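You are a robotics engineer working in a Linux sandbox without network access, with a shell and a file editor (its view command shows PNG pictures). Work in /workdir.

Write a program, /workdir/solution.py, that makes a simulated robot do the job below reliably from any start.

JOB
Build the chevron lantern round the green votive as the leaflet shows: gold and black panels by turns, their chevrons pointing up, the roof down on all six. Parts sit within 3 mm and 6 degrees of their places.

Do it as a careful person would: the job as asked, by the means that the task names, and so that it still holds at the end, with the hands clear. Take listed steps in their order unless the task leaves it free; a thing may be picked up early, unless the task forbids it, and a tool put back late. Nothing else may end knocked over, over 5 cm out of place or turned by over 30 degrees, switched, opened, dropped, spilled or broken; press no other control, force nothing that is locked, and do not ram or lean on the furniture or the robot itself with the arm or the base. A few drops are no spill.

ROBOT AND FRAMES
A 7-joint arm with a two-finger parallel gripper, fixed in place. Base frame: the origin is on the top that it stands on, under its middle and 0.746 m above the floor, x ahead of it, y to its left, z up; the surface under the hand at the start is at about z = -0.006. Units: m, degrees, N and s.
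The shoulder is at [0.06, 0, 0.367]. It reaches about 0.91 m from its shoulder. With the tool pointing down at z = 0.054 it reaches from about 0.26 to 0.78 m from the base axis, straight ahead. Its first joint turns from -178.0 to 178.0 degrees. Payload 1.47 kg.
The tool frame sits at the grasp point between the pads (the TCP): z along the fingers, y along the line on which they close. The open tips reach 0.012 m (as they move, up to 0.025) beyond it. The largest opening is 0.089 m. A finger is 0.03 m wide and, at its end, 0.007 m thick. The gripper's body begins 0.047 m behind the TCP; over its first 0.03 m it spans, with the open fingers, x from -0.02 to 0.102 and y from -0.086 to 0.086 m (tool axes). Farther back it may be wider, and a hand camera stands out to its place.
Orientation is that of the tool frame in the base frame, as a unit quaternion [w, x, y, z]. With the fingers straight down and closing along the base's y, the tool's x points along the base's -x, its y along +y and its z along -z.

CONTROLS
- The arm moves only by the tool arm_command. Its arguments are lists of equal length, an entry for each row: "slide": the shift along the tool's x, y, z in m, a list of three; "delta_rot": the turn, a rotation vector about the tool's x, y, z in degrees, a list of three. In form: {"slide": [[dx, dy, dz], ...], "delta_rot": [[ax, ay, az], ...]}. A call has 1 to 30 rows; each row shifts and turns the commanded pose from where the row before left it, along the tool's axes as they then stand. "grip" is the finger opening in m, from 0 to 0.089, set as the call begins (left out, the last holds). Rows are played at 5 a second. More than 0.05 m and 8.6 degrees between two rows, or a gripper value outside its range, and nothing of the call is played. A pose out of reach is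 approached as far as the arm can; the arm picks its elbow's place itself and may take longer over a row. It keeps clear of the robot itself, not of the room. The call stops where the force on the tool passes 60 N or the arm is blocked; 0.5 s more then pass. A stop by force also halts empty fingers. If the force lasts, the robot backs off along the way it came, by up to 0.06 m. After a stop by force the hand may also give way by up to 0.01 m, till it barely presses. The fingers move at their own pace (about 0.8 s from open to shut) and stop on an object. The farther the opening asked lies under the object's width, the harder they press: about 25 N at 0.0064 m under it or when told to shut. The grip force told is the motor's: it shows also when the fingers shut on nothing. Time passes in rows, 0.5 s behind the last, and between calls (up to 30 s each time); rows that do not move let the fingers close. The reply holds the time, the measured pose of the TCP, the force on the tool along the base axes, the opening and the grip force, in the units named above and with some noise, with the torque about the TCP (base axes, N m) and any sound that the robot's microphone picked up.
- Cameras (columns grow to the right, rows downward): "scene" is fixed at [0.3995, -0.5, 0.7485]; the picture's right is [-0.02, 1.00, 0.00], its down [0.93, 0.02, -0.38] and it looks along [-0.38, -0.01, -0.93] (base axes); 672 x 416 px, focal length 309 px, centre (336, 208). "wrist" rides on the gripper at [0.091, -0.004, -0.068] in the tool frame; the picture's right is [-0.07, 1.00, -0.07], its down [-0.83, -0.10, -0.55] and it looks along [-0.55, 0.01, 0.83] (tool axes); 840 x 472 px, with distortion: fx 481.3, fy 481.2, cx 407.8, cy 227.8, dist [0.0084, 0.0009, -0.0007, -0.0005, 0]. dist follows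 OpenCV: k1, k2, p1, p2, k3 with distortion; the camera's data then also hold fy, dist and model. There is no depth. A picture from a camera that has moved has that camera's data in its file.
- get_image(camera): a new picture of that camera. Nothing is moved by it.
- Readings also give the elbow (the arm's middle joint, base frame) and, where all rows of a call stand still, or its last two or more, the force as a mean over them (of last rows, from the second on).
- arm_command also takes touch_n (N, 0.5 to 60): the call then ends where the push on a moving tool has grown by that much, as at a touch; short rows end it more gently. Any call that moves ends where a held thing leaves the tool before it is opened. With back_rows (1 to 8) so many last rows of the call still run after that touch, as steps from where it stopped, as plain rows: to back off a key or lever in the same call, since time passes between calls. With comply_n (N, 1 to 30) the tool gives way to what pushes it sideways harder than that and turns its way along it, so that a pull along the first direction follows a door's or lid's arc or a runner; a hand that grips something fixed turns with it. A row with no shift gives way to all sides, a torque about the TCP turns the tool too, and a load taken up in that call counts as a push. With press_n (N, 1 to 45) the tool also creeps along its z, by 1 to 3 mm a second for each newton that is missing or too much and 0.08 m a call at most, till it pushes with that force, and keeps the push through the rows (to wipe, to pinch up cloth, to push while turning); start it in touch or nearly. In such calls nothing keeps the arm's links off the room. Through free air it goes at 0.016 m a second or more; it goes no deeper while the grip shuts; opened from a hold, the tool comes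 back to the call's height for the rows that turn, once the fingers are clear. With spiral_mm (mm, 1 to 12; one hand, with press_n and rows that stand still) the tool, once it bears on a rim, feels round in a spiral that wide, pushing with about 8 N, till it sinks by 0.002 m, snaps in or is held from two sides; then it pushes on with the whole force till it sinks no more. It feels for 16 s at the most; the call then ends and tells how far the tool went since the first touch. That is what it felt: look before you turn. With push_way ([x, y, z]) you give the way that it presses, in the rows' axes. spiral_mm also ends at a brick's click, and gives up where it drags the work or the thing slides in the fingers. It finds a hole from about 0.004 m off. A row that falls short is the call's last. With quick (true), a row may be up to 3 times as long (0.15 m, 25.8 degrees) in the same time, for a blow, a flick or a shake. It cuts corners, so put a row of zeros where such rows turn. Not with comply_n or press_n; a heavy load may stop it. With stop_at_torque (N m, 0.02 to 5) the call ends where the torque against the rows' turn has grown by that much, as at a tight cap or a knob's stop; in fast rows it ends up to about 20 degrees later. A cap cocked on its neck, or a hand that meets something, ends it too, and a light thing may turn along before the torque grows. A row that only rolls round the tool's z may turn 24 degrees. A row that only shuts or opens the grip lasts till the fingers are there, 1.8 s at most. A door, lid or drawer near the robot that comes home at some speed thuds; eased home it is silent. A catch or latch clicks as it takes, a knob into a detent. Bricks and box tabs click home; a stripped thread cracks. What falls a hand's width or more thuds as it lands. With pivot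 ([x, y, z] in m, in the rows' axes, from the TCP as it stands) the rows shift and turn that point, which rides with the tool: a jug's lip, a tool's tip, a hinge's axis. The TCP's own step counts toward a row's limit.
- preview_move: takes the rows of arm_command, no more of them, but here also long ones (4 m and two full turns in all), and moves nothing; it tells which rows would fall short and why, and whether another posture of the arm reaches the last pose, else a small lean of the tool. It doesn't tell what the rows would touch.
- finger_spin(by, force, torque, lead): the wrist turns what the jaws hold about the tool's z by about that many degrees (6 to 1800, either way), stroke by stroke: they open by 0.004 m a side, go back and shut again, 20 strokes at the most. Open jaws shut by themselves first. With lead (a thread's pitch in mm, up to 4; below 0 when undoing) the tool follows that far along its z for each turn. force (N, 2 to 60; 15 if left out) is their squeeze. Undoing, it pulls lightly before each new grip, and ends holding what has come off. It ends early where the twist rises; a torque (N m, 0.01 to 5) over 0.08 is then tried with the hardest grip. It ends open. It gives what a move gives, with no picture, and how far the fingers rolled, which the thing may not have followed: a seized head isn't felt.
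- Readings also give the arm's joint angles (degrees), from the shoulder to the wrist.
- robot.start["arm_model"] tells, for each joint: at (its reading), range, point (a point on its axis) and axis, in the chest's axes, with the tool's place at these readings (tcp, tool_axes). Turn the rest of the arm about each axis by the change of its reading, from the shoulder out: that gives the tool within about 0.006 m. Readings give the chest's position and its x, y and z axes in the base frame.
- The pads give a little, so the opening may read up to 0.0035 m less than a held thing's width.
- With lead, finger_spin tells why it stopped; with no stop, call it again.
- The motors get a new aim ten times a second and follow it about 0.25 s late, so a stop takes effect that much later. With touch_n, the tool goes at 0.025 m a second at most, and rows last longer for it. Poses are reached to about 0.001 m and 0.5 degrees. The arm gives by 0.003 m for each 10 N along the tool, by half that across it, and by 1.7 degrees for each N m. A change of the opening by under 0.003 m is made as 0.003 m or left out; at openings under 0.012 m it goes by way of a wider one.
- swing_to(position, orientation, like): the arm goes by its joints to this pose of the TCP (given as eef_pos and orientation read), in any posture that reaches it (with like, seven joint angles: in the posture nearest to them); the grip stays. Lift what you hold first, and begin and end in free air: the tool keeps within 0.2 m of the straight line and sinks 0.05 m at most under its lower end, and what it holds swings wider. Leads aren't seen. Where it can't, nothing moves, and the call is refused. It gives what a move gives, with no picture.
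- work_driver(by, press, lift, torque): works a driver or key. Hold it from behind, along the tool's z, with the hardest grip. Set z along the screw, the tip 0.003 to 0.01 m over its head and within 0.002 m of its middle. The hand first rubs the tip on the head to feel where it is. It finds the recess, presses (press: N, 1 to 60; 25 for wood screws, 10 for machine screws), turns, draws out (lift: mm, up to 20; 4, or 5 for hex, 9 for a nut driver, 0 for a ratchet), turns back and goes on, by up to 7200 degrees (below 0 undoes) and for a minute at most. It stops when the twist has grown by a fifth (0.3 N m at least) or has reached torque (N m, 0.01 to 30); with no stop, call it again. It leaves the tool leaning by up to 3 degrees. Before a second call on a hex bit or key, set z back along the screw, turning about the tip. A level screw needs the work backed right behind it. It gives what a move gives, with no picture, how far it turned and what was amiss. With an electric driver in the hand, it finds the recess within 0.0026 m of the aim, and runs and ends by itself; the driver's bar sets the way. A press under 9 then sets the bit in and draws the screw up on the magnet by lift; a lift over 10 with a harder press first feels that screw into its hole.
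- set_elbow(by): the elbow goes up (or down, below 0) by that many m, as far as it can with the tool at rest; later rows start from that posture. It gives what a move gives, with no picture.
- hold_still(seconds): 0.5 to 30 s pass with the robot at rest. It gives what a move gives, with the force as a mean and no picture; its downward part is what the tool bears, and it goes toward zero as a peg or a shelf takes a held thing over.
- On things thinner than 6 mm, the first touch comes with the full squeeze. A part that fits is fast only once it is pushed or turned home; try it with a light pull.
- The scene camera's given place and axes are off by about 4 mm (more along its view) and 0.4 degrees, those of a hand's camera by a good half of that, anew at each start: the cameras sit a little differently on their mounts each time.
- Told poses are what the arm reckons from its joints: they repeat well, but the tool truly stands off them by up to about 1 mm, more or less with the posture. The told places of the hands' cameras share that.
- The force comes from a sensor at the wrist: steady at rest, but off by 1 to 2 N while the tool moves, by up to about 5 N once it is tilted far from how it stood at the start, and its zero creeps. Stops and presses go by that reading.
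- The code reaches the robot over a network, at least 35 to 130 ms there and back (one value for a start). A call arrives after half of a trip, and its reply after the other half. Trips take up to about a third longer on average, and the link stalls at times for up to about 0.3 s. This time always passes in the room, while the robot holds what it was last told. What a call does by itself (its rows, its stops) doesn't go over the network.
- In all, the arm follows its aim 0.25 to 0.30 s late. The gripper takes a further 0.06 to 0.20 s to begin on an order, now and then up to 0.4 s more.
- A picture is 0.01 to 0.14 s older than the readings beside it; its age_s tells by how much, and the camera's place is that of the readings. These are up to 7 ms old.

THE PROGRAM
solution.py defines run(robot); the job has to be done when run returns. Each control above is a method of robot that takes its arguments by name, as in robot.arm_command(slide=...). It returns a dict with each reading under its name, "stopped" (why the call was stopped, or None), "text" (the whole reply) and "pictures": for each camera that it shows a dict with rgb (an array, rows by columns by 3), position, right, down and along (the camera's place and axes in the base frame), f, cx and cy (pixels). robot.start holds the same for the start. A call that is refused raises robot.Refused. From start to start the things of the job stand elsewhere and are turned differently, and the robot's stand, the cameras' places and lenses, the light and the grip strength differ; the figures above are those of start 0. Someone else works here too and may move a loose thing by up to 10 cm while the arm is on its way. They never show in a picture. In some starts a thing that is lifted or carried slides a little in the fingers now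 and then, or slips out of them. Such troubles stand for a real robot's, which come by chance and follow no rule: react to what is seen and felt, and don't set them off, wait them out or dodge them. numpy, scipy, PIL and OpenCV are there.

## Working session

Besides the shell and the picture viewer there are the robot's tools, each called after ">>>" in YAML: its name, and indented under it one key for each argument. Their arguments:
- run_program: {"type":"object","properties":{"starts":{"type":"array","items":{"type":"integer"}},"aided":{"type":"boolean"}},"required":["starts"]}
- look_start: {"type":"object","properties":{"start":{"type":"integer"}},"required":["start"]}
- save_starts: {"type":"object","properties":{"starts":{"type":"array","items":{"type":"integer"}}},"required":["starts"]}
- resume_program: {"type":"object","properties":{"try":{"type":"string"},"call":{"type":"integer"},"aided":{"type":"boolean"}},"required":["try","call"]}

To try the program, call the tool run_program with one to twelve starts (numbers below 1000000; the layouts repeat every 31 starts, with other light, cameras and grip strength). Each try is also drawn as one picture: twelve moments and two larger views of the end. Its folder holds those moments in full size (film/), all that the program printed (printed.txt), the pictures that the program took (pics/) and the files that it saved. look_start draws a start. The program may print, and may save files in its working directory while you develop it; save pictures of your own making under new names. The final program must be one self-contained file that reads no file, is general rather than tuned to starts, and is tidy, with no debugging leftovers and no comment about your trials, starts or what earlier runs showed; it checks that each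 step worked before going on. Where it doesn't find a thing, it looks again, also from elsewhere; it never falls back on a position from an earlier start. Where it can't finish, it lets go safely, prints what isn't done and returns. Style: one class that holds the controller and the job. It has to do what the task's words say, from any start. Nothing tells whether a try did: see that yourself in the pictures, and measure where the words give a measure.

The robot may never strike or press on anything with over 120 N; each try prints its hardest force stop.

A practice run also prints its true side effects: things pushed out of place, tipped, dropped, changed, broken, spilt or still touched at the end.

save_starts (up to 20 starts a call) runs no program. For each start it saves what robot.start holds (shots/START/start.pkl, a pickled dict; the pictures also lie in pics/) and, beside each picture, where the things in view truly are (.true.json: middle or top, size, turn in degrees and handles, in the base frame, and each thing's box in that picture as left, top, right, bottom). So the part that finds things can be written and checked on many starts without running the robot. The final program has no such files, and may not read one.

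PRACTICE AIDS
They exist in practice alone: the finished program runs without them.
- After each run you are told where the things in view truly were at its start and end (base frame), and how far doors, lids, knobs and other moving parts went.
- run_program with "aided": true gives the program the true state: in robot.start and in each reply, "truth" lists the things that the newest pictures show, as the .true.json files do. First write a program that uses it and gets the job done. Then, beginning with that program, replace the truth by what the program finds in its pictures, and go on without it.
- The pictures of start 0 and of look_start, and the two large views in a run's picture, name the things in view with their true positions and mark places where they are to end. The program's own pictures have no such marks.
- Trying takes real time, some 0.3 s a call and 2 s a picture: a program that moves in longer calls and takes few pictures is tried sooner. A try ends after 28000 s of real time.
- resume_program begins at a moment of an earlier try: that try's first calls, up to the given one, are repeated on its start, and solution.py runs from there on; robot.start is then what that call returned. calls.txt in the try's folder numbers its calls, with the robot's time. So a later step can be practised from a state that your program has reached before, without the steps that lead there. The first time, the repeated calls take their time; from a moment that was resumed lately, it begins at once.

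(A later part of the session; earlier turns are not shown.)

```bash
cd /workdir && sed -n 480,820p src/f_ctl.py
```

```text
            return self.carrying(shift(*floor + height * UP) @ turn(z=self.bearing(base) + yaw))

        self.hover("base", lambda: hand(0.09))
        self.move(hand(0.03), speed=0.1, rest=0)
        touched = self.feel(hand(-0.006), speed=0.01, force=5)
        log('votive down at', mm(difference(hand(0), self.tool)))  #DBG
        if not touched or self.tool[2, 3] > hand(0.008)[2, 3]:
            raise RuntimeError("the votive did not enter its seat")
        self.draw_base_near()
        self.seated = True
        self.note("base", self.parts["base"])
        self.release()

    # -- panels

    def panel_grasp(self, key):
        """The hand's pose on the top of a panel in the holder, or None where it cannot get there."""
        def hand(flip, lean):
            depth = min(0.016, 0.037 + 0.0019 * lean)
            return self.seat(key) @ turn(z=flip) @ shift(z=PANEL_H * self.size - depth) @ turn(x=180) @ turn(y=lean)

        flips = sorted((0, 180), key=lambda flip: abs(self.twist(hand(flip, 0))))
        poses = (hand(flip, lean) for lean, flip in product((0, -5, 5, -10, 10, -15, 15, -20, 20, 30), flips))
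        others, target = self.scenery(key), [body(PANEL, self.seat(key), self.size)]
        return next((p for p in poses if abs(self.twist(p)) < 125 and self.has_room(p, 0.02, others, target)
                     and self.reaches(p, shift(z=0.055) @ p)), None)

    def pick_panel(self, key, grasp):
        """Takes a panel by its faces out of the holder."""
        grip = np.linalg.inv(self.seat(key)) @ grasp
        view = self.hover("holder", lambda: shift(z=0.055) @ self.seat(key) @ grip, grip=0.02)
        panel = self.see_panel([view], key)
        log('pick', key, self.slotted[key].name, 'yellow %.2f' % yellowness(view, panel, []))  #DBG
        if panel.support < PANEL.enough:
            self.lose(body(PANEL, self.seat(key), self.size, self.slotted.pop(key).name))
            raise RuntimeError("a panel is not in its place in the holder")
        foot = self.seat(key) @ shift(x=difference(self.seat(key), panel.pose @ shift(z=PANEL_H * self.size))[0])
        if self.feel(foot @ grip, speed=0.025) or self.see_panel([self.look()], key).support < 0.3:
            raise RuntimeError("the panel is not between the fingers")
        self.clasp(body(PANEL, foot, self.size, self.slotted[key].name), PANEL_T * self.size)
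        del self.slotted[key]
        self.move(shift(z=0.025) @ self.aim, speed=0.03, rest=0)

    def vacancies(self, colour):
        """The free slots of the base that are meant for a colour."""
        return [("base", i) for i in BASE_SLOTS[colour] if ("base", i) not in self.slotted]

    def insert_panel(self, key, flip):
        """Puts the held panel into a slot, one corner first.

        Tipped, and set back along the slot, the panel sinks till its lower edge meets the slot's
        rear end. That touch tells its height. It then slides forward, straightens and goes down.
        """
        corner, depth = [PANEL_W * self.size / 2, 0, 0], (BASE_H - SLOT_FLOOR) * self.size
        slack = 0.0005 if key[0] == "base" else 0.002

        def hand(along, height, tip=0.0, across=0.0):
            foot = self.seat(key) @ turn(z=flip) @ shift(along, across, depth + height)
            return self.carrying(foot @ about(corner, turn(y=tip)))

        for doubt, aside in ((0, 0), (0.0005, 0), (0.0015, 0.0012), (0.0015, -0.0012), (0.0035, 0.0024), (0.0035, -0.0024)):
            back, front = -0.003 - slack - doubt, 0.0013 + doubt
            self.hover(key[0], lambda: hand(0, 0.04))
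            self.move(hand(back, 0.034, 5, aside), spin=15, rest=0)
            if self.feel(hand(back, -0.008, 5, aside), speed=0.008, force=2.5):
                slid = self.tool[2, 3] - hand(back, -0.004 * self.size, 5)[2, 3]
                log(' slid %.1f' % (slid * 1000), self.force)  #DBG
                self.load.pose = self.load.pose @ shift(z=-slid)
                self.move(hand(back, -0.0025, 5, aside), hand(front, -0.0025, 5, aside), speed=0.006, rest=0)
                touched = self.feel(hand(front, -0.007, 2, aside), hand(doubt, -0.011, 0, aside),
                                    hand(doubt, -depth - 0.008, 0, aside), force=4)
                log(' down at', mm(difference(hand(0, -depth) @ self.load.pose, self.held().pose)), self.force, self.joints)  #DBG
                if touched and self.tool[2, 3] < hand(0, 0.002 - depth)[2, 3]:
                    return self.leave_panel(key)
                self.load.pose = self.load.pose @ shift(z=slid)
            log('! insertion failed', key, mm(difference(hand(0, 0) @ self.load.pose, self.held().pose)))  #DBG
            self.rise(0.025)
        raise RuntimeError("a panel does not go into its slot")

    def leave_panel(self, key):
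        """Lets go of a panel in a slot, and sees that it stands there."""
        colour = self.load.name
        self.note_panel(key, self.seat(key), colour)
        self.release()
        views = [self.look()]
        panel = self.see_panel(views, key) if self.refit(views, key[0]) else None
        if not panel or panel.support < PANEL.enough:
            self.lose(body(PANEL, self.seat(key), self.size, self.slotted.pop(key).name))
            raise RuntimeError("a panel is not seen in its slot")
        self.note_panel(key, panel.pose, colour)

    def place_panels(self):
        """Fills the base, gold before black; a fallen panel is fetched as soon as the hand can get at it."""
        while self.vacancies("gold") or self.vacancies("black"):
            if any(self.rescue(stray) for stray in list(self.strays)):
                continue
            keys = [key for key in self.slotted if key[0] == "holder"]
            keys.sort(key=lambda key: (self.slotted[key].name != "gold", -self.radius(self.seat(key))))
            source = next((key for key in keys if self.panel_grasp(key) is not None), None)
            if not source:
                raise RuntimeError("no panel is left that can be taken")
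            self.pick_panel(source, self.panel_grasp(source))
            key = self.vacancies(self.load.name)[0]
            hands = {flip: self.carrying(self.seat(key) @ turn(z=flip) @ shift(z=0.015) @ turn(y=5)) for flip in (0, 180)}
            self.insert_panel(key, min(hands, key=lambda flip: (not self.reaches(hands[flip]), abs(self.twist(hands[flip])))))

    # -- fallen panels

    def find_stray(self, last):
        """Looks for a panel round its last place and round the kit; also maps the free ground."""
        for place in (middle(last), middle(self.parts["holder"]), middle(self.parts["base"])):
            views = self.look_round(place)
            for name in ("holder", "base"):
                if not self.refit(views, name):
                    self.search(name)
            for key, known in self.slotted.items():
                self.note_panel(key, self.see_panel(views, key).pose, known.name)
            others = self.scenery()
            found = seek_panel(views, np.r_[place[:2], self.table_z], self.size, others)
            log('  seek', [('%.2f %.2f %.2f' % (q.raw, q.support, q.seen)) for q in found])  #DBG
            if not found or found[0].support < PANEL.enough:
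                continue
            views += self.look_round(middle(found[0]), (-60, 60))
            poses = [p.pose @ shift(z=i * CHEVRON_PITCH * self.size) for p in found for i in (0, -1, 1)]
            panel = best_fit(views, found[0], poses, FREELY, others)
            log('stray', show(panel), 'middle', middle(panel).round(4), TRUE(self, panel))  #DBG
            if panel.support > 0.55:
                self.ground = known_ground(views, self.table_z, [panel, *others])
                return panel
        return None

    def stray_grasps(self, panel):
        """The free grasps on a loose panel, by its long edges or by its faces."""
        w, t, h = np.array([PANEL_W, PANEL_T, PANEL_H]) * self.size
        sites = [(shift(z=z * h) @ turn(x=side) @ turn(z=90), FRETTED, w, (0.008, 0.004, 0.0012))
                 for z in (0.88, 0.78, 0.68, 0.58, 0.48, 0.35, 0.2) for side in (90, -90)]
        sites += [(shift(x * w, 0, z * h) @ turn(y=way), PANEL, t, (0.026, 0.018))
                  for x, z, way in [(0, 1, 180), (0, 0, 0), *((x, z, -180 * x) for x in (0.5, -0.5) for z in (0.8, 0.6, 0.3))]]
        others = self.scenery()
        for (site, model, width, depths), flip, lean in product(sites, (0, 180), range(-75, 76, 5)):
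            for depth in depths:
                corner = shift(np.sign(lean) * 0.015, 0, -tip_reach(width))
                hand = panel.pose @ site @ turn(z=flip) @ shift(z=depth) @ turn(y=lean) @ corner
                way = [hand, hand @ shift(z=-0.03), shift(z=0.04) @ hand @ shift(z=-0.03)]
                if self.may_pass(way, width + 0.01, others, [panel]):
                    lever = np.linalg.norm((middle(panel) - apply(hand, tip_reach(width) * UP))[:2])
                    yield SimpleNamespace(way=way, model=model, width=width, grip=np.linalg.inv(hand) @ panel.pose,
                                          cost=self.awkwardness(hand) + 0.3 * depths.index(depth) + 2 * lever)
                    break

    def may_pass(self, way, gap, obstacles, target=()):
        return all(tilt_of(pose) > 118 and abs(self.twist(pose)) < 150 and self.has_room(pose, gap, obstacles, target)
                   and self.over_known_ground(body(HAND, pose)) for pose in way)

    def awkwardness(self, hand):
        return ((180 - tilt_of(hand)) / 45) ** 2 + (self.twist(hand) / 180) ** 2

    def stand_for(self, grip, gap, colour):
        """The best (cost, slot, flip) to stand a panel in that is held in a given way, or None."""
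        keys = self.vacancies(colour) + [("holder", i) for i in range(6) if ("holder", i) not in self.slotted]
        hands = {(key, flip): self.seat(key) @ turn(z=flip) @ np.linalg.inv(grip) for key, flip in product(keys, (0, 180))}
        for (key, flip), hand in sorted(hands.items(), key=lambda item: self.awkwardness(item[1])):
            way = [hand, shift(z=0.012) @ hand @ grip @ turn(y=5) @ np.linalg.inv(grip), shift(z=0.06) @ hand]
            if self.may_pass(way, gap + 0.012, self.scenery()) and self.reaches(*way):
                return self.awkwardness(hand), key, flip
        return None

    def plan_rescue(self, panel):
        """The best grasp from which a loose panel can be stood up, or else the best of all."""
        grasps = sorted(self.stray_grasps(panel), key=lambda g: g.cost + ((180 - tilt_of(g.grip)) / 45) ** 2)
        direct = (g for g in grasps if tilt_of(g.grip) > 118 and self.reaches(*g.way) and self.stand_for(g.grip, g.width, panel.name))
        indirect = (g for g in sorted(grasps, key=lambda g: g.cost) if self.reaches(*g.way))
        return next(direct, None) or next(indirect, None)

    def lay_flat(self):
        """Lays the held panel on a free patch of the table, turned so that it can be stood up from there."""
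        pose, others = self.held().pose, self.scenery()
        leaning = shift(z=0.88 * PANEL_H * self.size) @ turn(x=90) @ turn(z=90) @ turn(y=-45) @ shift(z=-0.04)
        spots = [(r, self.bearing(self.parts["base"].pose) + a) for r in (0.4, 0.45, 0.5, 0.55, 0.6) for a in range(-50, 51, 5)]
        spots.sort(key=lambda spot: np.linalg.norm(self.polar(*spot, 0) - pose[:3, 3]))
        for roll, way, (radius, bearing) in product((0, 180, 25, -25, 155, -155, 45, -45, 135, -135), (0, 30, -30), spots):
            flat = shift(*self.polar(radius, bearing, self.table_z)) @ turn(z=bearing + way - 90) @ turn(x=90)
            hand = self.carrying(flat @ turn(z=roll))
            hand = shift(z=self.table_z - self.keel(hand)[2]) @ hand
            patch = body(PANEL, flat @ shift(z=-0.4 * PANEL_H), 1.8)
            if (self.over_known_ground(patch) and all(clearance(patch, o) > 0.02 for o in others)
                    and self.may_pass([hand, flat @ leaning @ turn(z=180)], self.gap + 0.012, others)
                    and self.reaches(hand, shift(z=0.07) @ hand)):
                log('lay flat', roll, way, radius, bearing)  #DBG
                return self.set_down(hand)
        raise RuntimeError("there is no room to lay a panel down")

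    def rescue(self, stray):
        """Brings a fallen panel one step nearer to standing in a slot; False where it cannot be got at."""
        stray.support = 0.0
        panel = self.find_stray(stray)
        if not panel:
            return False
        panel.name, remaining = stray.name, [s for s in self.strays if s is not stray]
        for key in self.vacancies(panel.name) + [("holder", i) for i in range(6)]:
            if key not in self.slotted and tilt_of(panel.pose) < 8 and np.linalg.norm((panel.pose - self.seat(key))[:3, 3]) < 0.004:
                log('stray stands in', key)  #DBG
                self.note_panel(key, panel.pose, panel.name)
                self.strays = remaining
                return True
        grasp = self.plan_rescue(panel)
        self.strays = [*remaining, panel]
        if not grasp:
            log('! no grasp')  #DBG
            return False
        log('grasp', 'edge' if grasp.width > 0.01 else 'face', 'lean %.0f twist %.0f then %.0f cost %.2f' % (180 - tilt_of(grasp.way[0]), self.twist(grasp.way[0]), 180 - tilt_of(grasp.grip), grasp.cost), np.linalg.inv(grasp.grip)[:3, 3].round(3))  #DBG
        self.pick_stray(panel, grasp)
        self.strays = remaining
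        self.move(shift(z=0.025) @ self.aim, speed=0.03, rest=0)
        self.rise(0.05)
        self.look()
        stand = self.stand_for(self.load.pose, self.gap, panel.name)
        log('stand', stand)  #DBG
        if stand:
            self.insert_panel(*stand[1:])
        else:
            self.lay_flat()
            raise RuntimeError("a fallen panel has to be gripped anew")
        return True

    def pick_stray(self, panel, grasp):
        """Closes in along the fingers, which may come to rest on what the panel lies on, and grips it."""
        self.travel(grasp.way[1], grip=grasp.width + 0.01)
        seen = fit([self.look()], panel, np.multiply(FREELY, 0.1), [o for o in self.scenery() if o is not panel])
        log('  close', show(seen), mm(difference(panel.pose, seen.pose)))  #DBG
        if seen.seen > 0.3 and seen.support < 0.3:
            raise RuntimeError("the fallen panel has moved")
        if self.feel(grasp.way[0] @ shift(z=0.004), speed=0.01):
            short = difference(self.tool, grasp.way[0])[2]
            log('  touched %.1f short' % (short * 1000), self.force)  #DBG
            if short > 0.005:
                raise RuntimeError("something is in the fingers' way")
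            self.move(grasp.way[0] @ shift(z=tip_reach(self.gap) - tip_reach(grasp.width) - short - 0.0003), rest=0)
        self.clasp(body(grasp.model, panel.pose, self.size, panel.name), grasp.width)

    # -- roof

    def roof_grasp(self):
        roof = self.parts["roof"]
        pose = roof.pose
        flats = sorted(wrap(heading(pose[:3, 0]) - self.bearing(pose), 60) + np.arange(-60, 61, 60), key=abs)
        options = [*product(sorted(range(-20, 41, 4), key=abs), flats), *product((40, 44, 48), flats[0] * np.array([0.6, 0.3, 0]))]
        for lean, twist in options:
            facing, slant = self.bearing(pose) + 180 + twist, np.sin(np.radians(lean))
            tips = apply(turn(z=facing), [-0.004 * slant, 0, ROOF_NECK * self.size + 0.002 + 0.012 * abs(slant)])
            hand = hand_pose(pose[:3, 3] + tips, facing, lean) @ shift(z=-tip_reach(2 * CHIMNEY * self.size))
            if self.has_room(hand, 0.062, self.scenery("roof"), [roof]) and self.reaches(hand, shift(z=0.045) @ hand):
                log('  roof lean', lean, 'twist %.0f flat %.0f' % (twist, flats[0]))  #DBG
                return hand
        raise RuntimeError("the roof is out of reach")

    def roof_seat(self):
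        return self.parts["base"].pose @ shift(z=(SLOT_FLOOR + PANEL_H - GROOVE_DEPTH) * self.size)

    def seat_roof(self):
        """Lowers the held roof till its groove has taken the tops of all six panels."""
        def hand(height, x=0.0, y=0.0):
            hands = [self.carrying(self.roof_seat() @ shift(x, y, height) @ turn(z=60.0 * i)) for i in range(6)]
            return min(hands, key=lambda pose: abs(self.twist(pose) - twist))

        twist = 0.0
        self.look()
        twist = self.twist(hand(0))
        for x, y, _ in [(0, 0, 0), (0, 0, 0), *ring(0.002, 0, 6)]:
            self.hover("base", lambda: hand(0.046))
            self.move(hand(0.031, x, y), speed=0.05, rest=0)
            touched = self.feel(hand(0.007, x, y), hand(0.004), hand(-0.007), speed=0.008, force=5)
            log('roof down at', mm(difference(hand(0) @ self.load.pose, self.held().pose)), self.force, self.joints)  #DBG
            if touched and self.tool[2, 3] < hand(0.002)[2, 3]:
                self.note("roof", self.held())
                return self.release()
            log('! roof not down')  #DBG
            self.rise(0.025)
        raise RuntimeError("the roof does not go down on the panels")

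    def place_roof(self):
        self.search("roof")
        for tolerance in (0.0018, 0.0022, 0.003):
            self.take("roof", self.roof_grasp, 2 * CHIMNEY * self.size, 0.062)
            self.seat_roof()
            views = self.look_round(middle(self.parts["roof"]))
            roof = fit(views, self.parts["roof"], FREELY, (), (10, 6, 4, 2.5, 2))
            if roof.support < 0.5 or not self.refit(views, "base"):
                break
            self.note("roof", roof)
            log('roof sits', show(roof), mm(difference(self.roof_seat(), roof.pose)))  #DBG
            if np.linalg.norm((roof.pose - self.roof_seat())[:3, 3]) < tolerance and tilt_of(roof.pose) < 2:
                return
            log('! roof off')  #DBG
        raise RuntimeError("the roof is not seen to sit squarely on the lantern")

    # -- the job

    def let_go(self):
        """Frees the hand, putting what it holds back where it was taken."""
        for action in (lambda: self.rise(0.03), lambda: self.set_down(self.load.source)):
            if self.load:
                with suppress(RuntimeError):
                    action()
        with suppress(RuntimeError):
            if self.load:
                self.feel(shift(z=self.table_z - self.keel(self.aim)[2] - 0.005) @ self.aim, speed=0.025)
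                self.lose(self.held())
            self.release()

    def attempt(self, step):
        """Repeats a step till it is done; False where there were too many setbacks."""
        while self.setbacks < MOST_SETBACKS:
            try:
                step()
                return True
            except (RuntimeError, self.robot.Refused) as setback:
                log('! setback t%.0f' % self.reply['time'], step.__name__, setback)  #DBG
                print(f"Setback: {setback}")
                self.setbacks += 1
                self.let_go()
        return False

    def build(self):
        steps = [(self.unfold, "raising the arm"), (self.calibrate, "measuring the base"),
                 (self.survey_holder, "finding the panels"), (self.place_votive, "seating the votive"),
                 (self.place_panels, "setting the panels"), (self.place_roof, "putting on the roof")]
        while steps and self.attempt(steps[0][0]):
            del steps[0]
        print("Not done: " + ", ".join(words for _, words in steps) if steps else "The lantern is built.")


def run(robot):
    LanternBuilder(robot).build()
```

```bash
cd /workdir && cat src/c_vis.py src/d_find.py src/e_seek.py; cat mk.sh dev/dbg.py dev/x_drop.py dev/inhand.py
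```

```text
# ---------------------------------------------------------------- vision

def make_view(picture, mount=np.eye(4)):
    """A picture with its camera; mount corrects the camera's told pose."""
    told = shift(*picture["position"])
    told[:3, :3] = Rotation.from_matrix(np.c_[picture["right"], picture["down"], picture["along"]]).as_matrix()
    return SimpleNamespace(
        rgb=cv2.GaussianBlur(np.asarray(picture["rgb"], np.float32), (0, 0), 0.6), told=told, pose=told @ mount,
        focal=np.array([picture["f"], picture.get("fy", picture["f"])]),
        centre=np.array([picture["cx"], picture["cy"]]) - 0.5, dist=picture.get("dist", np.zeros(5)), hiding=[])


def project(view, points, pose=None):
    pose = view.pose if pose is None else pose
    c = (points - pose[:3, 3]) @ pose[:3, :3]
    depth = np.maximum(c[..., 2], 1e-4)
    x, y = c[..., 0] / depth, c[..., 1] / depth
    k1, k2, p1, p2, k3 = view.dist
    x, y = np.clip(x, -3, 3), np.clip(y, -3, 3)
    r = np.minimum(x * x + y * y, 2.0)
    gain = 1 + r * (k1 + r * (k2 + r * k3))
    return np.stack([x * gain + 2 * p1 * x * y + p2 * (r + 2 * x * x),
                     y * gain + 2 * p2 * x * y + p1 * (r + 2 * y * y)], -1) * view.focal + view.centre


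def in_frame(view, pixels, margin=2):
    return np.all((pixels >= margin) & (pixels < np.array(view.rgb.shape[1::-1]) - 1 - margin), axis=-1)


def sample(image, pixels):
    """Bilinear values of an image at pixel positions of any array shape."""
    flat = pixels.reshape(-1, 2).astype(np.float32)
    grid = np.pad(flat, ((0, 1024 - len(flat) % 1024), (0, 0))).reshape(-1, 1024, 2)
    values = cv2.remap(image, grid, None, cv2.INTER_LINEAR, borderMode=cv2.BORDER_REPLICATE)
    return values.reshape(-1, *image.shape[2:])[:len(flat)].reshape(*pixels.shape[:-1], *image.shape[2:])


def sight(view, points, bodies):
    """The share of the way from the camera to each point that is free of the (body, margin) pairs."""
    free = np.ones(len(points))
    for thing, margin in bodies:
        inverse = np.linalg.inv(thing.pose)
        ends, eye = apply(inverse, points) / thing.size, apply(inverse, view.pose[:3, 3]) / thing.size
        for planes in thing.model.solids:
            outside = planes[:, :3] @ eye + planes[:, 3] - margin
            rate = (ends - eye) @ planes[:, :3].T + 1e-12
            cross = -outside / rate
            enters = np.where(rate < 0, cross, 0).max(axis=1, initial=0)
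            leaves = np.where(rate > 0, cross, 1).min(axis=1)
            free = np.where(enters < np.minimum(leaves, free), enters, free)
    return free


def unhidden(view, points, bodies):
    return sight(view, points, bodies) == 1


def edge_samples(view, thing, others=(), spacing=4.0):
    """Visible points on a body's edges: model points, directions, weights, and the share in view."""
    contour = thing.model.contour(apply(np.linalg.inv(thing.pose), view.pose[:3, 3]) / thing.size)
    edges, weights = np.array([*thing.model.edges, *contour]), np.r_[thing.model.weights, np.ones(len(contour))]
    ends = project(view, apply(thing.pose, edges * thing.size))
    counts = np.clip(np.linalg.norm(ends[:, 1] - ends[:, 0], axis=1) / spacing, 1, 60).astype(int)
    index = np.repeat(np.arange(len(edges)), counts)
    along = np.concatenate([(np.arange(n) + 1) / (n + 1) for n in counts])
    ways = edges[index, 1] - edges[index, 0]
    points = edges[index, 0] + along[:, None] * ways
    world = apply(thing.pose, points * thing.size)
    facing = unhidden(view, world, [(thing, -0.0001)]) | (index >= len(thing.model.edges))
    keep = facing & in_frame(view, project(view, world), 4)
    keep &= unhidden(view, world, [(o, 0.001) for o in [*others, *view.hiding]])
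    return points[keep], unit(ways[keep]), weights[index][keep], keep.sum() / max(facing.sum(), 1)


def image_edges(view, pose, points, ways):
    """Pixel positions and unit normals of edge points given in the axes of a pose."""
    pixels = project(view, apply(pose, points))
    tangent = unit(project(view, apply(pose, points + 1e-4 * ways)) - pixels)
    return pixels, tangent[..., ::-1] * [1, -1]


def nearest_edges(view, pixels, normals, reach):
    """Offset along each normal to the likeliest picture edge within reach (px), and its weight."""
    steps = np.arange(-np.ceil(reach) - 1.5, np.ceil(reach) + 1.6, 0.5)
    line = pixels[:, None] + steps[:, None] * normals[:, None]
    tangent = (normals[:, ::-1] * [1, -1])[:, None]
    profile = np.mean([sample(view.rgb, line + t * tangent) for t in (-1.5, -0.5, 0.5, 1.5)], axis=0)
    change, level = profile[:, 2:] - profile[:, :-2], profile[:, 1:-1] + 12
    tint = change - level * (change.sum(2) / level.sum(2))[..., None]
    strength = np.sqrt(change.mean(2) ** 2 + 6 * (tint ** 2).mean(2)) / np.sqrt(level.mean((1, 2)))[:, None]
    left, mid, right = strength[:, :-2], strength[:, 1:-1], strength[:, 2:]
    merit = np.sqrt(mid) * ((mid >= left) & (mid > right)) * np.exp(-(steps[2:-2] / reach) ** 2)
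    rows, best = np.arange(len(pixels)), merit.argmax(axis=1)
    a, b, c = left[rows, best], mid[rows, best], right[rows, best]
    offset = steps[2:-2][best] + np.clip(0.25 * (c - a) / (2 * b - a - c + 1e-6), -0.25, 0.25)
    return offset, np.clip((b - 0.2) / 0.4, 0, 1) * (merit[rows, best] > 0)


def fit(views, thing, spread, others=(), reaches=(6, 4, 2.5, 2), mount_spread=np.zeros(6)):
    """Fits a body to picture edges.

    spread holds the prior deviations of its shift, turn (in its own axes) and size; zero fixes
    a value. With mount_spread the camera's pose on the hand is fitted too. The returned body
    carries support (share of its visible edges that were found), seen and mount.
    """
    scale = np.r_[spread, mount_spread]
    free = np.flatnonzero(scale)

    def unpack(x):
        full = np.zeros(13)
        full[free] = x * scale[free]
        return body(thing.model, thing.pose @ nudge(full), thing.size + full[6]), nudge(full[7:])

    def misses(x):
        now, mount = unpack(x)
        return np.concatenate([
            ((project(v, apply(now.pose, p * now.size), v.pose @ mount) - target) * n).sum(1)
            for v, p, n, target in matches])

    x = np.zeros(len(free))
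    for reach in reaches:
        now, mount = unpack(x)
        matches, weights, found, seen = [], [], [], []
        for view in views:
            moved = SimpleNamespace(**{**vars(view), "pose": view.pose @ mount})
            points, ways, weight, share = edge_samples(moved, now, others)
            pixels, normals = image_edges(moved, now.pose, points * now.size, ways)
            offset, clarity = nearest_edges(view, pixels, normals, reach)
            matches.append((view, points, normals, pixels + offset[:, None] * normals))
            weights.extend(weight)
            found.extend(clarity)
            seen.append(share)
        weights, found = np.array(weights), np.array(found)
        miss = misses(x)
        for _ in range(3 if len(free) else 0):
            slope = np.array([misses(x + 1e-3 * e) - miss for e in np.eye(len(x))]) / 1e-3
            trust = weights * found / (1 + (miss / (0.3 * reach)) ** 2) ** 2
            x = x - np.linalg.solve(slope * trust @ slope.T + np.eye(len(x)), slope @ (trust * miss) + x)
            miss = misses(x)
    now, mount = unpack(x)
    now.mount, now.seen = mount, np.mean(seen)
    tolerance = max(1.0, 0.0005 * views[0].focal[0] / np.linalg.norm(middle(now) - views[0].pose[:3, 3]))
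    now.support = (weights * found * (np.abs(miss) < tolerance)).sum() / max(weights.sum(), 5.0)
    now.rms = np.sqrt(np.average(np.minimum(miss**2,1),weights=weights*found+1e-9)) if len(miss) else 0  #DBG
    return now


def best_fit(views, thing, poses, spread, others=(), reaches=(6, 4, 2.5, 2)):
    """The best of the fits that begin at the given poses."""
    fits = (fit(views, body(thing.model, pose, thing.size), spread, others, reaches) for pose in poses)
    return max(fits, key=lambda fitted: fitted.support)


def reconcile(views, sightings):
    """The one body, with the camera's mount, that explains what each view saw by itself."""
    first = sightings[0]

    def unpack(x):
        return body(first.model, first.pose @ shift(*x[:3]), first.size + x[3]), shift(*x[4:])

    def misses(x):
        thing, mount = unpack(x)
        outline = (corners(thing) - thing.pose[:3, 3]) / thing.size
        return np.ravel([project(view, corners(thing), view.pose @ mount) - project(view, s.pose[:3, 3] + outline * s.size)
                         for view, s in zip(views, sightings)]).tolist() + list(x[4:] / 0.003)

    return unpack(least_squares(misses, np.zeros(7), x_scale=0.01).x)


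def tones(rgb):
    """Log ratios green/red and green/blue, and log brightness."""
    c = np.log(rgb + 4)
    return np.stack([c[..., 1] - c[..., 0], c[..., 1] - c[..., 2], c[..., 1]], -1)


# Ranges of the tones, relative to the green table's, and the share of probes that should lie in them.
COLOURS = {
    "table": ((-0.06, -0.08, -1.0), (0.06, 0.08, 0.7), 1.0),
    "metal": ((-0.28, -0.25, -1.5), (-0.06, 0.05, 2.0), 1.0),
    "wood": ((-0.65, -0.03, -1.6), (-0.23, 1.2, 1.0), 0.7),
    "wax": ((-0.28, -0.25, 0.05), (0.15, 0.12, 2.0), 0.8),
    "glass": ((0.13, -0.25, -2.0), (3.0, 0.45, 0.8), 0.35),
}


def colour_match(view, model, places, size):
    """How well the colours round each place on the table suit the model, from 0 to 1."""
    image = tones(view.rgb)
    seen = {}
    for name, points in model.probes:
        pixels = project(view, places[:, None] + points * size)
        seen[name] = sample(image, pixels), in_frame(view, pixels, 0)
    around = seen["table"][0]
    greener = np.argsort(around[..., 0], axis=1)[:, 12:20, None]
    table = np.median(np.take_along_axis(around, greener, axis=1), axis=1, keepdims=True)
    score = np.clip((table[:, 0, :2].sum(1) - np.percentile(image[..., :2].sum(2), 90) + 0.17) / 0.06, 0, 1)
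    for name, (values, framed) in seen.items():
        low, high, share = COLOURS[name]
        inside = np.clip(0.5 + np.minimum(values - table - low, high - (values - table)) / 0.04, 0, 1).prod(2)
        score *= np.minimum(np.where(framed, inside, 0.4 * share).mean(1) / share, 1)
    return score


def propose(view, model, table_z, size, count):
    """The places within the arm's reach whose colours suit the model best, with their scores."""
    step = 0.006 if model is VOTIVE else 0.01
    axis = np.arange(-1.02, 1.02, step)
    places = np.stack([*np.meshgrid(axis, axis), np.full((len(axis),) * 2, table_z)], -1).reshape(-1, 3)
    radius = np.hypot(places[:, 0], places[:, 1])
    places = places[(radius > 0.17) & (radius < 1.02) & in_frame(view, project(view, places + 0.03 * UP))]
    if not len(places):
        return []
    scores = np.concatenate([colour_match(view, model, places[i:i + 8000], size) for i in range(0, len(places), 8000)])
    best = []
    while len(best) < count and scores.max() > 0.15:
        distance = np.linalg.norm(places - places[scores.argmax()], axis=1)
        plateau = (distance < 0.035) & (scores > 0.9 * scores.max())
        best.append((places[plateau].mean(axis=0), scores.max()))
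        scores[distance < 0.06] = 0
    return best


def edge_field(view):
    """Per pixel, the edge direction as a doubled angle, its length saturating with contrast."""
    image = np.sqrt(view.rgb + 4)
    image = 2.5 * image - 1.5 * image.mean(axis=2, keepdims=True)
    gx, gy = (cv2.Sobel(image, cv2.CV_32F, i, 1 - i, scale=1 / 8) for i in (1, 0))
    field = np.stack([(gx * gx - gy * gy).mean(2), 2 * (gx * gy).mean(2)], -1)
    return cv2.GaussianBlur(field / (np.linalg.norm(field, axis=2, keepdims=True) + 0.03), (0, 0), 0.7)


def align(view, model, place, sizes, others=(), span=0.024):
    """The position, yaw and size near a place at which the model's edges best match the picture's."""
    field = edge_field(view)
    step = np.clip(1.5 * np.linalg.norm(place - view.pose[:3, 3]) / view.focal[0], 0.0012, 0.004)
    axis = np.arange(-span, span + 1e-6, step)
    offsets = np.stack(np.meshgrid(axis, axis), -1).reshape(-1, 2)
    best, best_score = body(model, shift(*place), sizes[0]), -np.inf
    for size, yaw in product(sizes, np.arange(0, model.period or 1, 4.0)):
        trial = body(model, shift(*place) @ turn(z=yaw), size)
        points, ways, weights, _ = edge_samples(view, trial, others, spacing=0.012 / step)
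        if len(points) < 10:
            continue
        pixels, normals = image_edges(view, trial.pose, points * size, ways)
        world = apply(trial.pose, points * size)
        slopes = np.stack([project(view, world + 1e-3 * e) - pixels for e in np.eye(3)[:2]]) / 1e-3
        wanted = np.c_[normals[:, 0] ** 2 - normals[:, 1] ** 2, 2 * normals.prod(1)] * weights[:, None]
        scores = np.einsum("opc,pc->o", sample(field, pixels + np.tensordot(offsets, slopes, 1)), wanted) / weights.sum()
        if scores.max() > best_score:
            best, best_score = body(model, shift(*offsets[scores.argmax()]) @ trial.pose, size), scores.max()
    return best


def detect(view, model, table_z, size=None, others=(), count=3):
    """Candidates for a part that stands on the table, the best first."""
    sizes = [size] if size else [0.93, 0.98, 1.03, 1.08]
    found = []
    for place, colour in propose(view, model, table_z, np.mean(sizes), count):
        spread = [0.005, 0.005, 0.001, 0, 0, 4 if model.period else 0, 0.003 if size else 0.03]
        thing = fit([view], align(view, model, place, sizes, others), spread, others, (4, 3, 2))
        thing.score = colour * thing.support * min(1.0, 1.5 * thing.seen)
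        found.append(thing)
    return sorted(found, key=lambda t: -t.score)


def yellowness(view, panel, others):
    """How much yellower than neutral the plain band along a panel's top looks (log red/blue)."""
    band = [(x, y, PANEL_H - z) for x in np.linspace(-0.021, 0.021, 12)
            for y, z in [(0, 0), *product((-PANEL_T / 2, PANEL_T / 2), (0.003, 0.006, 0.009))]]
    points = apply(panel.pose, np.array(band) * panel.size)
    pixels = project(view, points)
    keep = in_frame(view, pixels) & unhidden(view, points, [(panel, -0.0001), *((o, 0.001) for o in [*others, *view.hiding])])
    if not keep.any():
        return 0.0
    values = tones(sample(view.rgb, pixels[keep]))
    return float(np.median(values[:, 1] - values[:, 0]))


def pattern_scores(layers, centres, axes, points, ways):
    """How well edge points match the views' edge fields, for many poses at once.

    Each layer is a view with an image of its edge field and of the depth up to which it sees.
    """
    total = 0.0
    for view, image in layers:
        seen_axes = (view.pose[:3, :3].T @ axes).astype(np.float32)
        origin = ((centres - view.pose[:3, 3]) @ view.pose[:3, :3]).astype(np.float32)
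        x, y, z = np.moveaxis(seen_axes @ points.T + origin[:, :, None], 1, 0)
        dx, dy, dz = np.moveaxis(seen_axes @ ways.T, 1, 0)
        u, v = dx * z - x * dz, dy * z - y * dz
        values = sample(image, np.stack([x / z, y / z], -1) * view.focal + view.centre)
        match = (values[..., 0] * (v * v - u * u) - values[..., 1] * 2 * u * v) / (u * u + v * v + 1e-9)
        facing = np.abs((seen_axes[:, :, 1] * unit(origin)).sum(1))
        total += (match * (z < values[..., 2])).mean(1) * np.minimum(2 * facing, 1)
    return total


def seek_panel(views, place, size, others):
    """Fits of a panel that lies in any way near a place on the table, the best first.

    Many random poses are scored; the better ones climb through ever sharper edge fields.
    """
    random, count, centre = np.random.default_rng(0), 600000, PANEL_H / 2 * UP
    edges = (np.r_[fretwork()[0], 3 * loop(PANEL.corners[[0, 1, 5, 4]] * [1, 0, 1])] - centre) * size
    edges = np.r_[edges[4:24:5], edges[5:24:5], edges, edges]
    points = np.float32(edges[:, 0] + random.uniform(0.15, 0.85, (len(edges), 1)) * (edges[:, 1] - edges[:, 0]))
    ways = np.float32(unit(edges[:, 1] - edges[:, 0]))
    images = []
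    for view in views:
        rows, columns = np.indices(view.rgb.shape[:2]).reshape(2, -1)
        rays = apply(view.pose, np.c_[(np.c_[columns, rows] - view.centre) / view.focal, np.ones(len(rows))])
        depth = sight(view, rays, [(o, 0.005 if o.model is PANEL else -0.002) for o in [*others, *view.hiding]])
        images.append((edge_field(view), np.pad(np.float32(depth).reshape(view.rgb.shape[:2])[1:-1, 1:-1], 1)))

    def blurred(blur):
        return [(v, np.dstack([cv2.GaussianBlur(f, (0, 0), blur), d])) for v, (f, d) in zip(views, images)]

    slants = random.normal(0, 1, (count, 2)) * random.choice([8, 60], (count, 2)) + [90, 0]
    axes = Rotation.from_euler("ZXZ", np.c_[random.uniform(0, 360, count), slants], degrees=True).as_matrix()
    rests = random.choice([0, 0, 0, 0.01, HOLDER_H, HOLDER_H, HOLDER_H, SEAT_FLOOR + VOTIVE_H], count)
    heights = (rests + np.abs(axes[:, 2]) @ [PANEL_W, PANEL_T, PANEL_H] / 2) * size
    centres = place + np.c_[random.normal(0, 1, (count, 2)) * random.choice([0.04, 0.12], (count, 1)), heights]
    layers = blurred(5)
    scores = np.concatenate([pattern_scores(layers, c, a, points[:8], ways[:8])
                             for c, a in zip(np.split(centres, 30), np.split(axes, 30))])
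    for keep, blur, rounds in ((30000, 4, 0), (1500, 3, 25), (400, 1.5, 60), (100, 0.7, 100)):
        best, layers = np.argsort(-scores)[:keep], blurred(blur)
        centres, axes = centres[best], axes[best]
        scores = pattern_scores(layers, centres, axes, points, ways)
        for _ in range(rounds):
            stride = blur * random.uniform(0.2, 1.2, (keep, 1))
            hop = axes[:, :, 2] * CHEVRON_PITCH * size * np.round(random.normal(0, 0.6, (keep, 1))) / 2
            moved = centres + hop + 0.001 * stride * random.normal(size=(keep, 3))
            turned = axes @ Rotation.from_rotvec([0.03, 0.02, 0.05] * stride * random.normal(size=(keep, 3))).as_matrix()
            trial = pattern_scores(layers, moved, turned, points, ways)
            better = trial > scores
            centres[better], axes[better], scores[better] = moved[better], turned[better], trial[better]
    found = []
    while len(found) < 4 and scores.max() > 0:
        pose = shift(*centres[scores.argmax()])
        pose[:3, :3] = axes[scores.argmax()]
        found.append(fit(views, body(FRETTED, pose @ shift(*-centre * size), size), FREELY, others, (4, 3, 2)))
        found[-1].raw = scores.max()  #DBG
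        scores[np.linalg.norm(centres - pose[:3, 3], axis=1) < 0.004] = 0
    return sorted(found, key=lambda panel: -panel.support * min(1.0, 2.5 * panel.seen))


def known_ground(views, table_z, things):
    """A map, by the cm from -1.2 to 1.2 m, of where the table is seen bare or bears one of the things."""
    places = np.dstack([*np.mgrid[-120:121, -120:121] / 100, np.full((241, 241), table_z)])
    known = np.zeros((241, 241), np.uint8)
    for thing in things:
        cv2.fillConvexPoly(known, cv2.convexHull(np.int32(np.round(corners(thing)[:, 1::-1] * 100 + 120))), 1)
    known = cv2.dilate(known, np.ones((5, 5))) > 0
    for view in views:
        image, pixels = tones(cv2.blur(view.rgb, (3, 3)))[..., :2], project(view, places)
        table = np.median(image[image.sum(2) > np.percentile(image.sum(2), 80)], axis=0)
        known |= in_frame(view, pixels) & np.all(np.abs(sample(image, pixels) - table) < 0.075, axis=2)
    return known


#!/bin/bash
cd /workdir
if [ "$1" = final ]; then cat src/[a-z]_*.py | grep -v '#DBG' > solution.py; else cat src/[a-z]_*.py dev/dbg.py $1 > solution.py; fi
python3 -c "import solution"


import pickle, traceback
np.set_printoptions(suppress=True, linewidth=200)
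LOG = []
def log(*a): LOG.append(' '.join(' '.join(str(x).split()) if i else str(x) for i, x in enumerate(a)))
def mm(d): return (d * [1000, 1000, 1000, 1, 1, 1]).round(2)
def show(b): return '%s yaw %.2f tilt %.2f k %.4f sup %.2f seen %.2f rms %.2f'%(np.round(b.pose[:3,3]*1000,1),heading(b.pose[:3,0]),tilt_of(b.pose),b.size,b.support,b.seen,getattr(b,'rms',0))
class Rec:
    def __init__(s, r): s.r = r; s.start = r.start; s.Refused = r.Refused; s.calls = [('start', {}, s.pack(r.start))]
    def pack(s, o):
        o = dict(o); o['pictures'] = {k: {**v, 'rgb': cv2.imencode('.png', np.asarray(v['rgb']))[1]} for k, v in o.get('pictures', {}).items()}; return o
    def __getattr__(s, n):
        def f(**kw):
            try: o = getattr(s.r, n)(**kw)
            except s.Refused as e:
                s.calls.append((n, kw, str(e))); log('REFUSED', n, e); raise
            s.calls.append((n, kw, s.pack(o)))
            if n == 'get_image': log('#%d %s' % (len(s.calls) - 1, kw['camera']))
            return o
        return f
_run = run
def run(robot):
    r = Rec(robot)
    try: _run(r)
    except Exception:
        log(traceback.format_exc()); print(traceback.format_exc().strip().split('\n')[-1][:120])
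    open('log.txt', 'w').write('\n'.join(LOG) + '\n'); pickle.dump(r.calls, open('rec.pkl', 'wb'))
def TRUE(b, p):
    T = [o['truth'] for _, _, o in b.robot.calls if isinstance(o, dict) and 'truth' in o]
    T = [t for t in T[-1] if 'chevron panel' in t['name']] if T else []
    if not T: return ''
    t = min(T, key=lambda t: np.linalg.norm(t['centre'] - middle(p)))
    return 'TRUE %s err %s tilt %d' % (t['name'][0], ((middle(p) - t['centre']) * 1000).round(1), t['tilt'])
_pick = LanternBuilder.pick_panel
def pick(b, key, grasp):
    _pick(b, key, grasp)
    if not hasattr(b, 'rng'):
        b.rng = np.random.default_rng(int(b.size * 1e6)); b.n = 0; b.when = b.rng.choice(6, DROPS, replace=False)
    n = len([k for k in b.slotted if k[0] == 'base'])
    if n in b.when:
        b.when = b.when[b.when != n]
        b.move(shift(*b.rng.normal(0, [0.004, 0.004, 0.015]) + 0.04 * UP) @ b.aim @ turn(*b.rng.normal(0, 4, 3)))
        b.lose(b.held()); b.move(grip=0.02); b.move(shift(z=0.05) @ b.aim)
        raise RuntimeError('practice drop %d' % n)
LanternBuilder.pick_panel = pick
DROPS = 2
MOST_SETBACKS = 7
def print(*a): log('! print', *a) if 'Setback' not in a[0] else None
exec(open('dev/common.py').read())
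import re
def loadview(run,i):
    c=CALLS.setdefault(run,None) or pickle.load(open(f'runs/{run}/rec.pkl','rb')); CALLS[run]=c
    L=open(f'runs/{run}/log.txt').read(); m=re.search(r'calib .* k ([0-9.]+) .*\[(.*)\]',L)
    k=float(m[1]); mount=nudge(np.array(m[2].split(),float)/[1000,1000,1000,1,1,1])
    p=dict(c[i][2]['pictures']['wrist']); p['rgb']=cv2.imdecode(p['rgb'],1)
    r=[o for _,_,o in c[:i] if isinstance(o,dict) and 'eef_pos' in o][-1]
    tool=shift(*r['eef_pos']); tool[:3,:3]=Rotation.from_quat(np.roll(r['orientation'],-1)).as_matrix()
    v=make_view(p,mount); v.hiding=[body(finger_model(r['finger_gap'],0.002),tool)]
    return v,k,tool
CALLS={}
if __name__=='__main__':
    ims=[]
    for run,i,a,z in (('020_start22',92,50,0.097),('020_start22',263,45,0.097),('020_start22',265,45,0.1),('020_start25',80,55,0.1),('020_start25',82,55,0.1)):
        v,k,tool=loadview(run,i); v.hiding=[]
        G=[tool@shift(-0.015,0,0.022)@turn(y=a)@turn(x=180)@turn(z=90)@shift(z=-z*k+d) for d in np.arange(-0.012,0.012,0.002)]
        F=[fit([v],body(FRETTED,g,k),FREELY,(),(14,9,6,4,2.5,2)) for g in G]
        print(run,i,['%.2f/%.2f'%(f.support,f.rms) for f in F])
        f=max(F,key=lambda f:f.support); print(difference(G[6],f.pose)*[1000,1000,1000,1,1,1], 'corner in panel',apply(np.linalg.inv(f.pose)@tool,[[-0.015,s*0.024*k,tip_reach(0.048*k)] for s in (1,-1)]).ravel()*1000)
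        S=5; p=f.pose
        x,z=np.meshgrid(np.arange(-28,28.01,1/S)/1000,np.arange(114,-4,-1/S)/1000)
        eye=apply(np.linalg.inv(p),v.pose[:3,3])
        im=sample(v.rgb,project(v,apply(p,np.stack([x,0*x+np.sign(eye[1])*PANEL_T/2,z],-1)*k)))
        im=np.ascontiguousarray((255*(im/255)**0.7).astype(np.uint8)[...,::-1])
        for e in [*fretwork()[0],*PANEL.edges]:
            for q in np.linspace(e[0],e[1],7)*1000: cv2.circle(im,(int(round((q[0]+28)*S)),int(round((114-q[2])*S))),1,(0,0,255),-1)
        ims.append(im)
    cv2.imwrite('tmp/p.png',np.hstack(ims))
```

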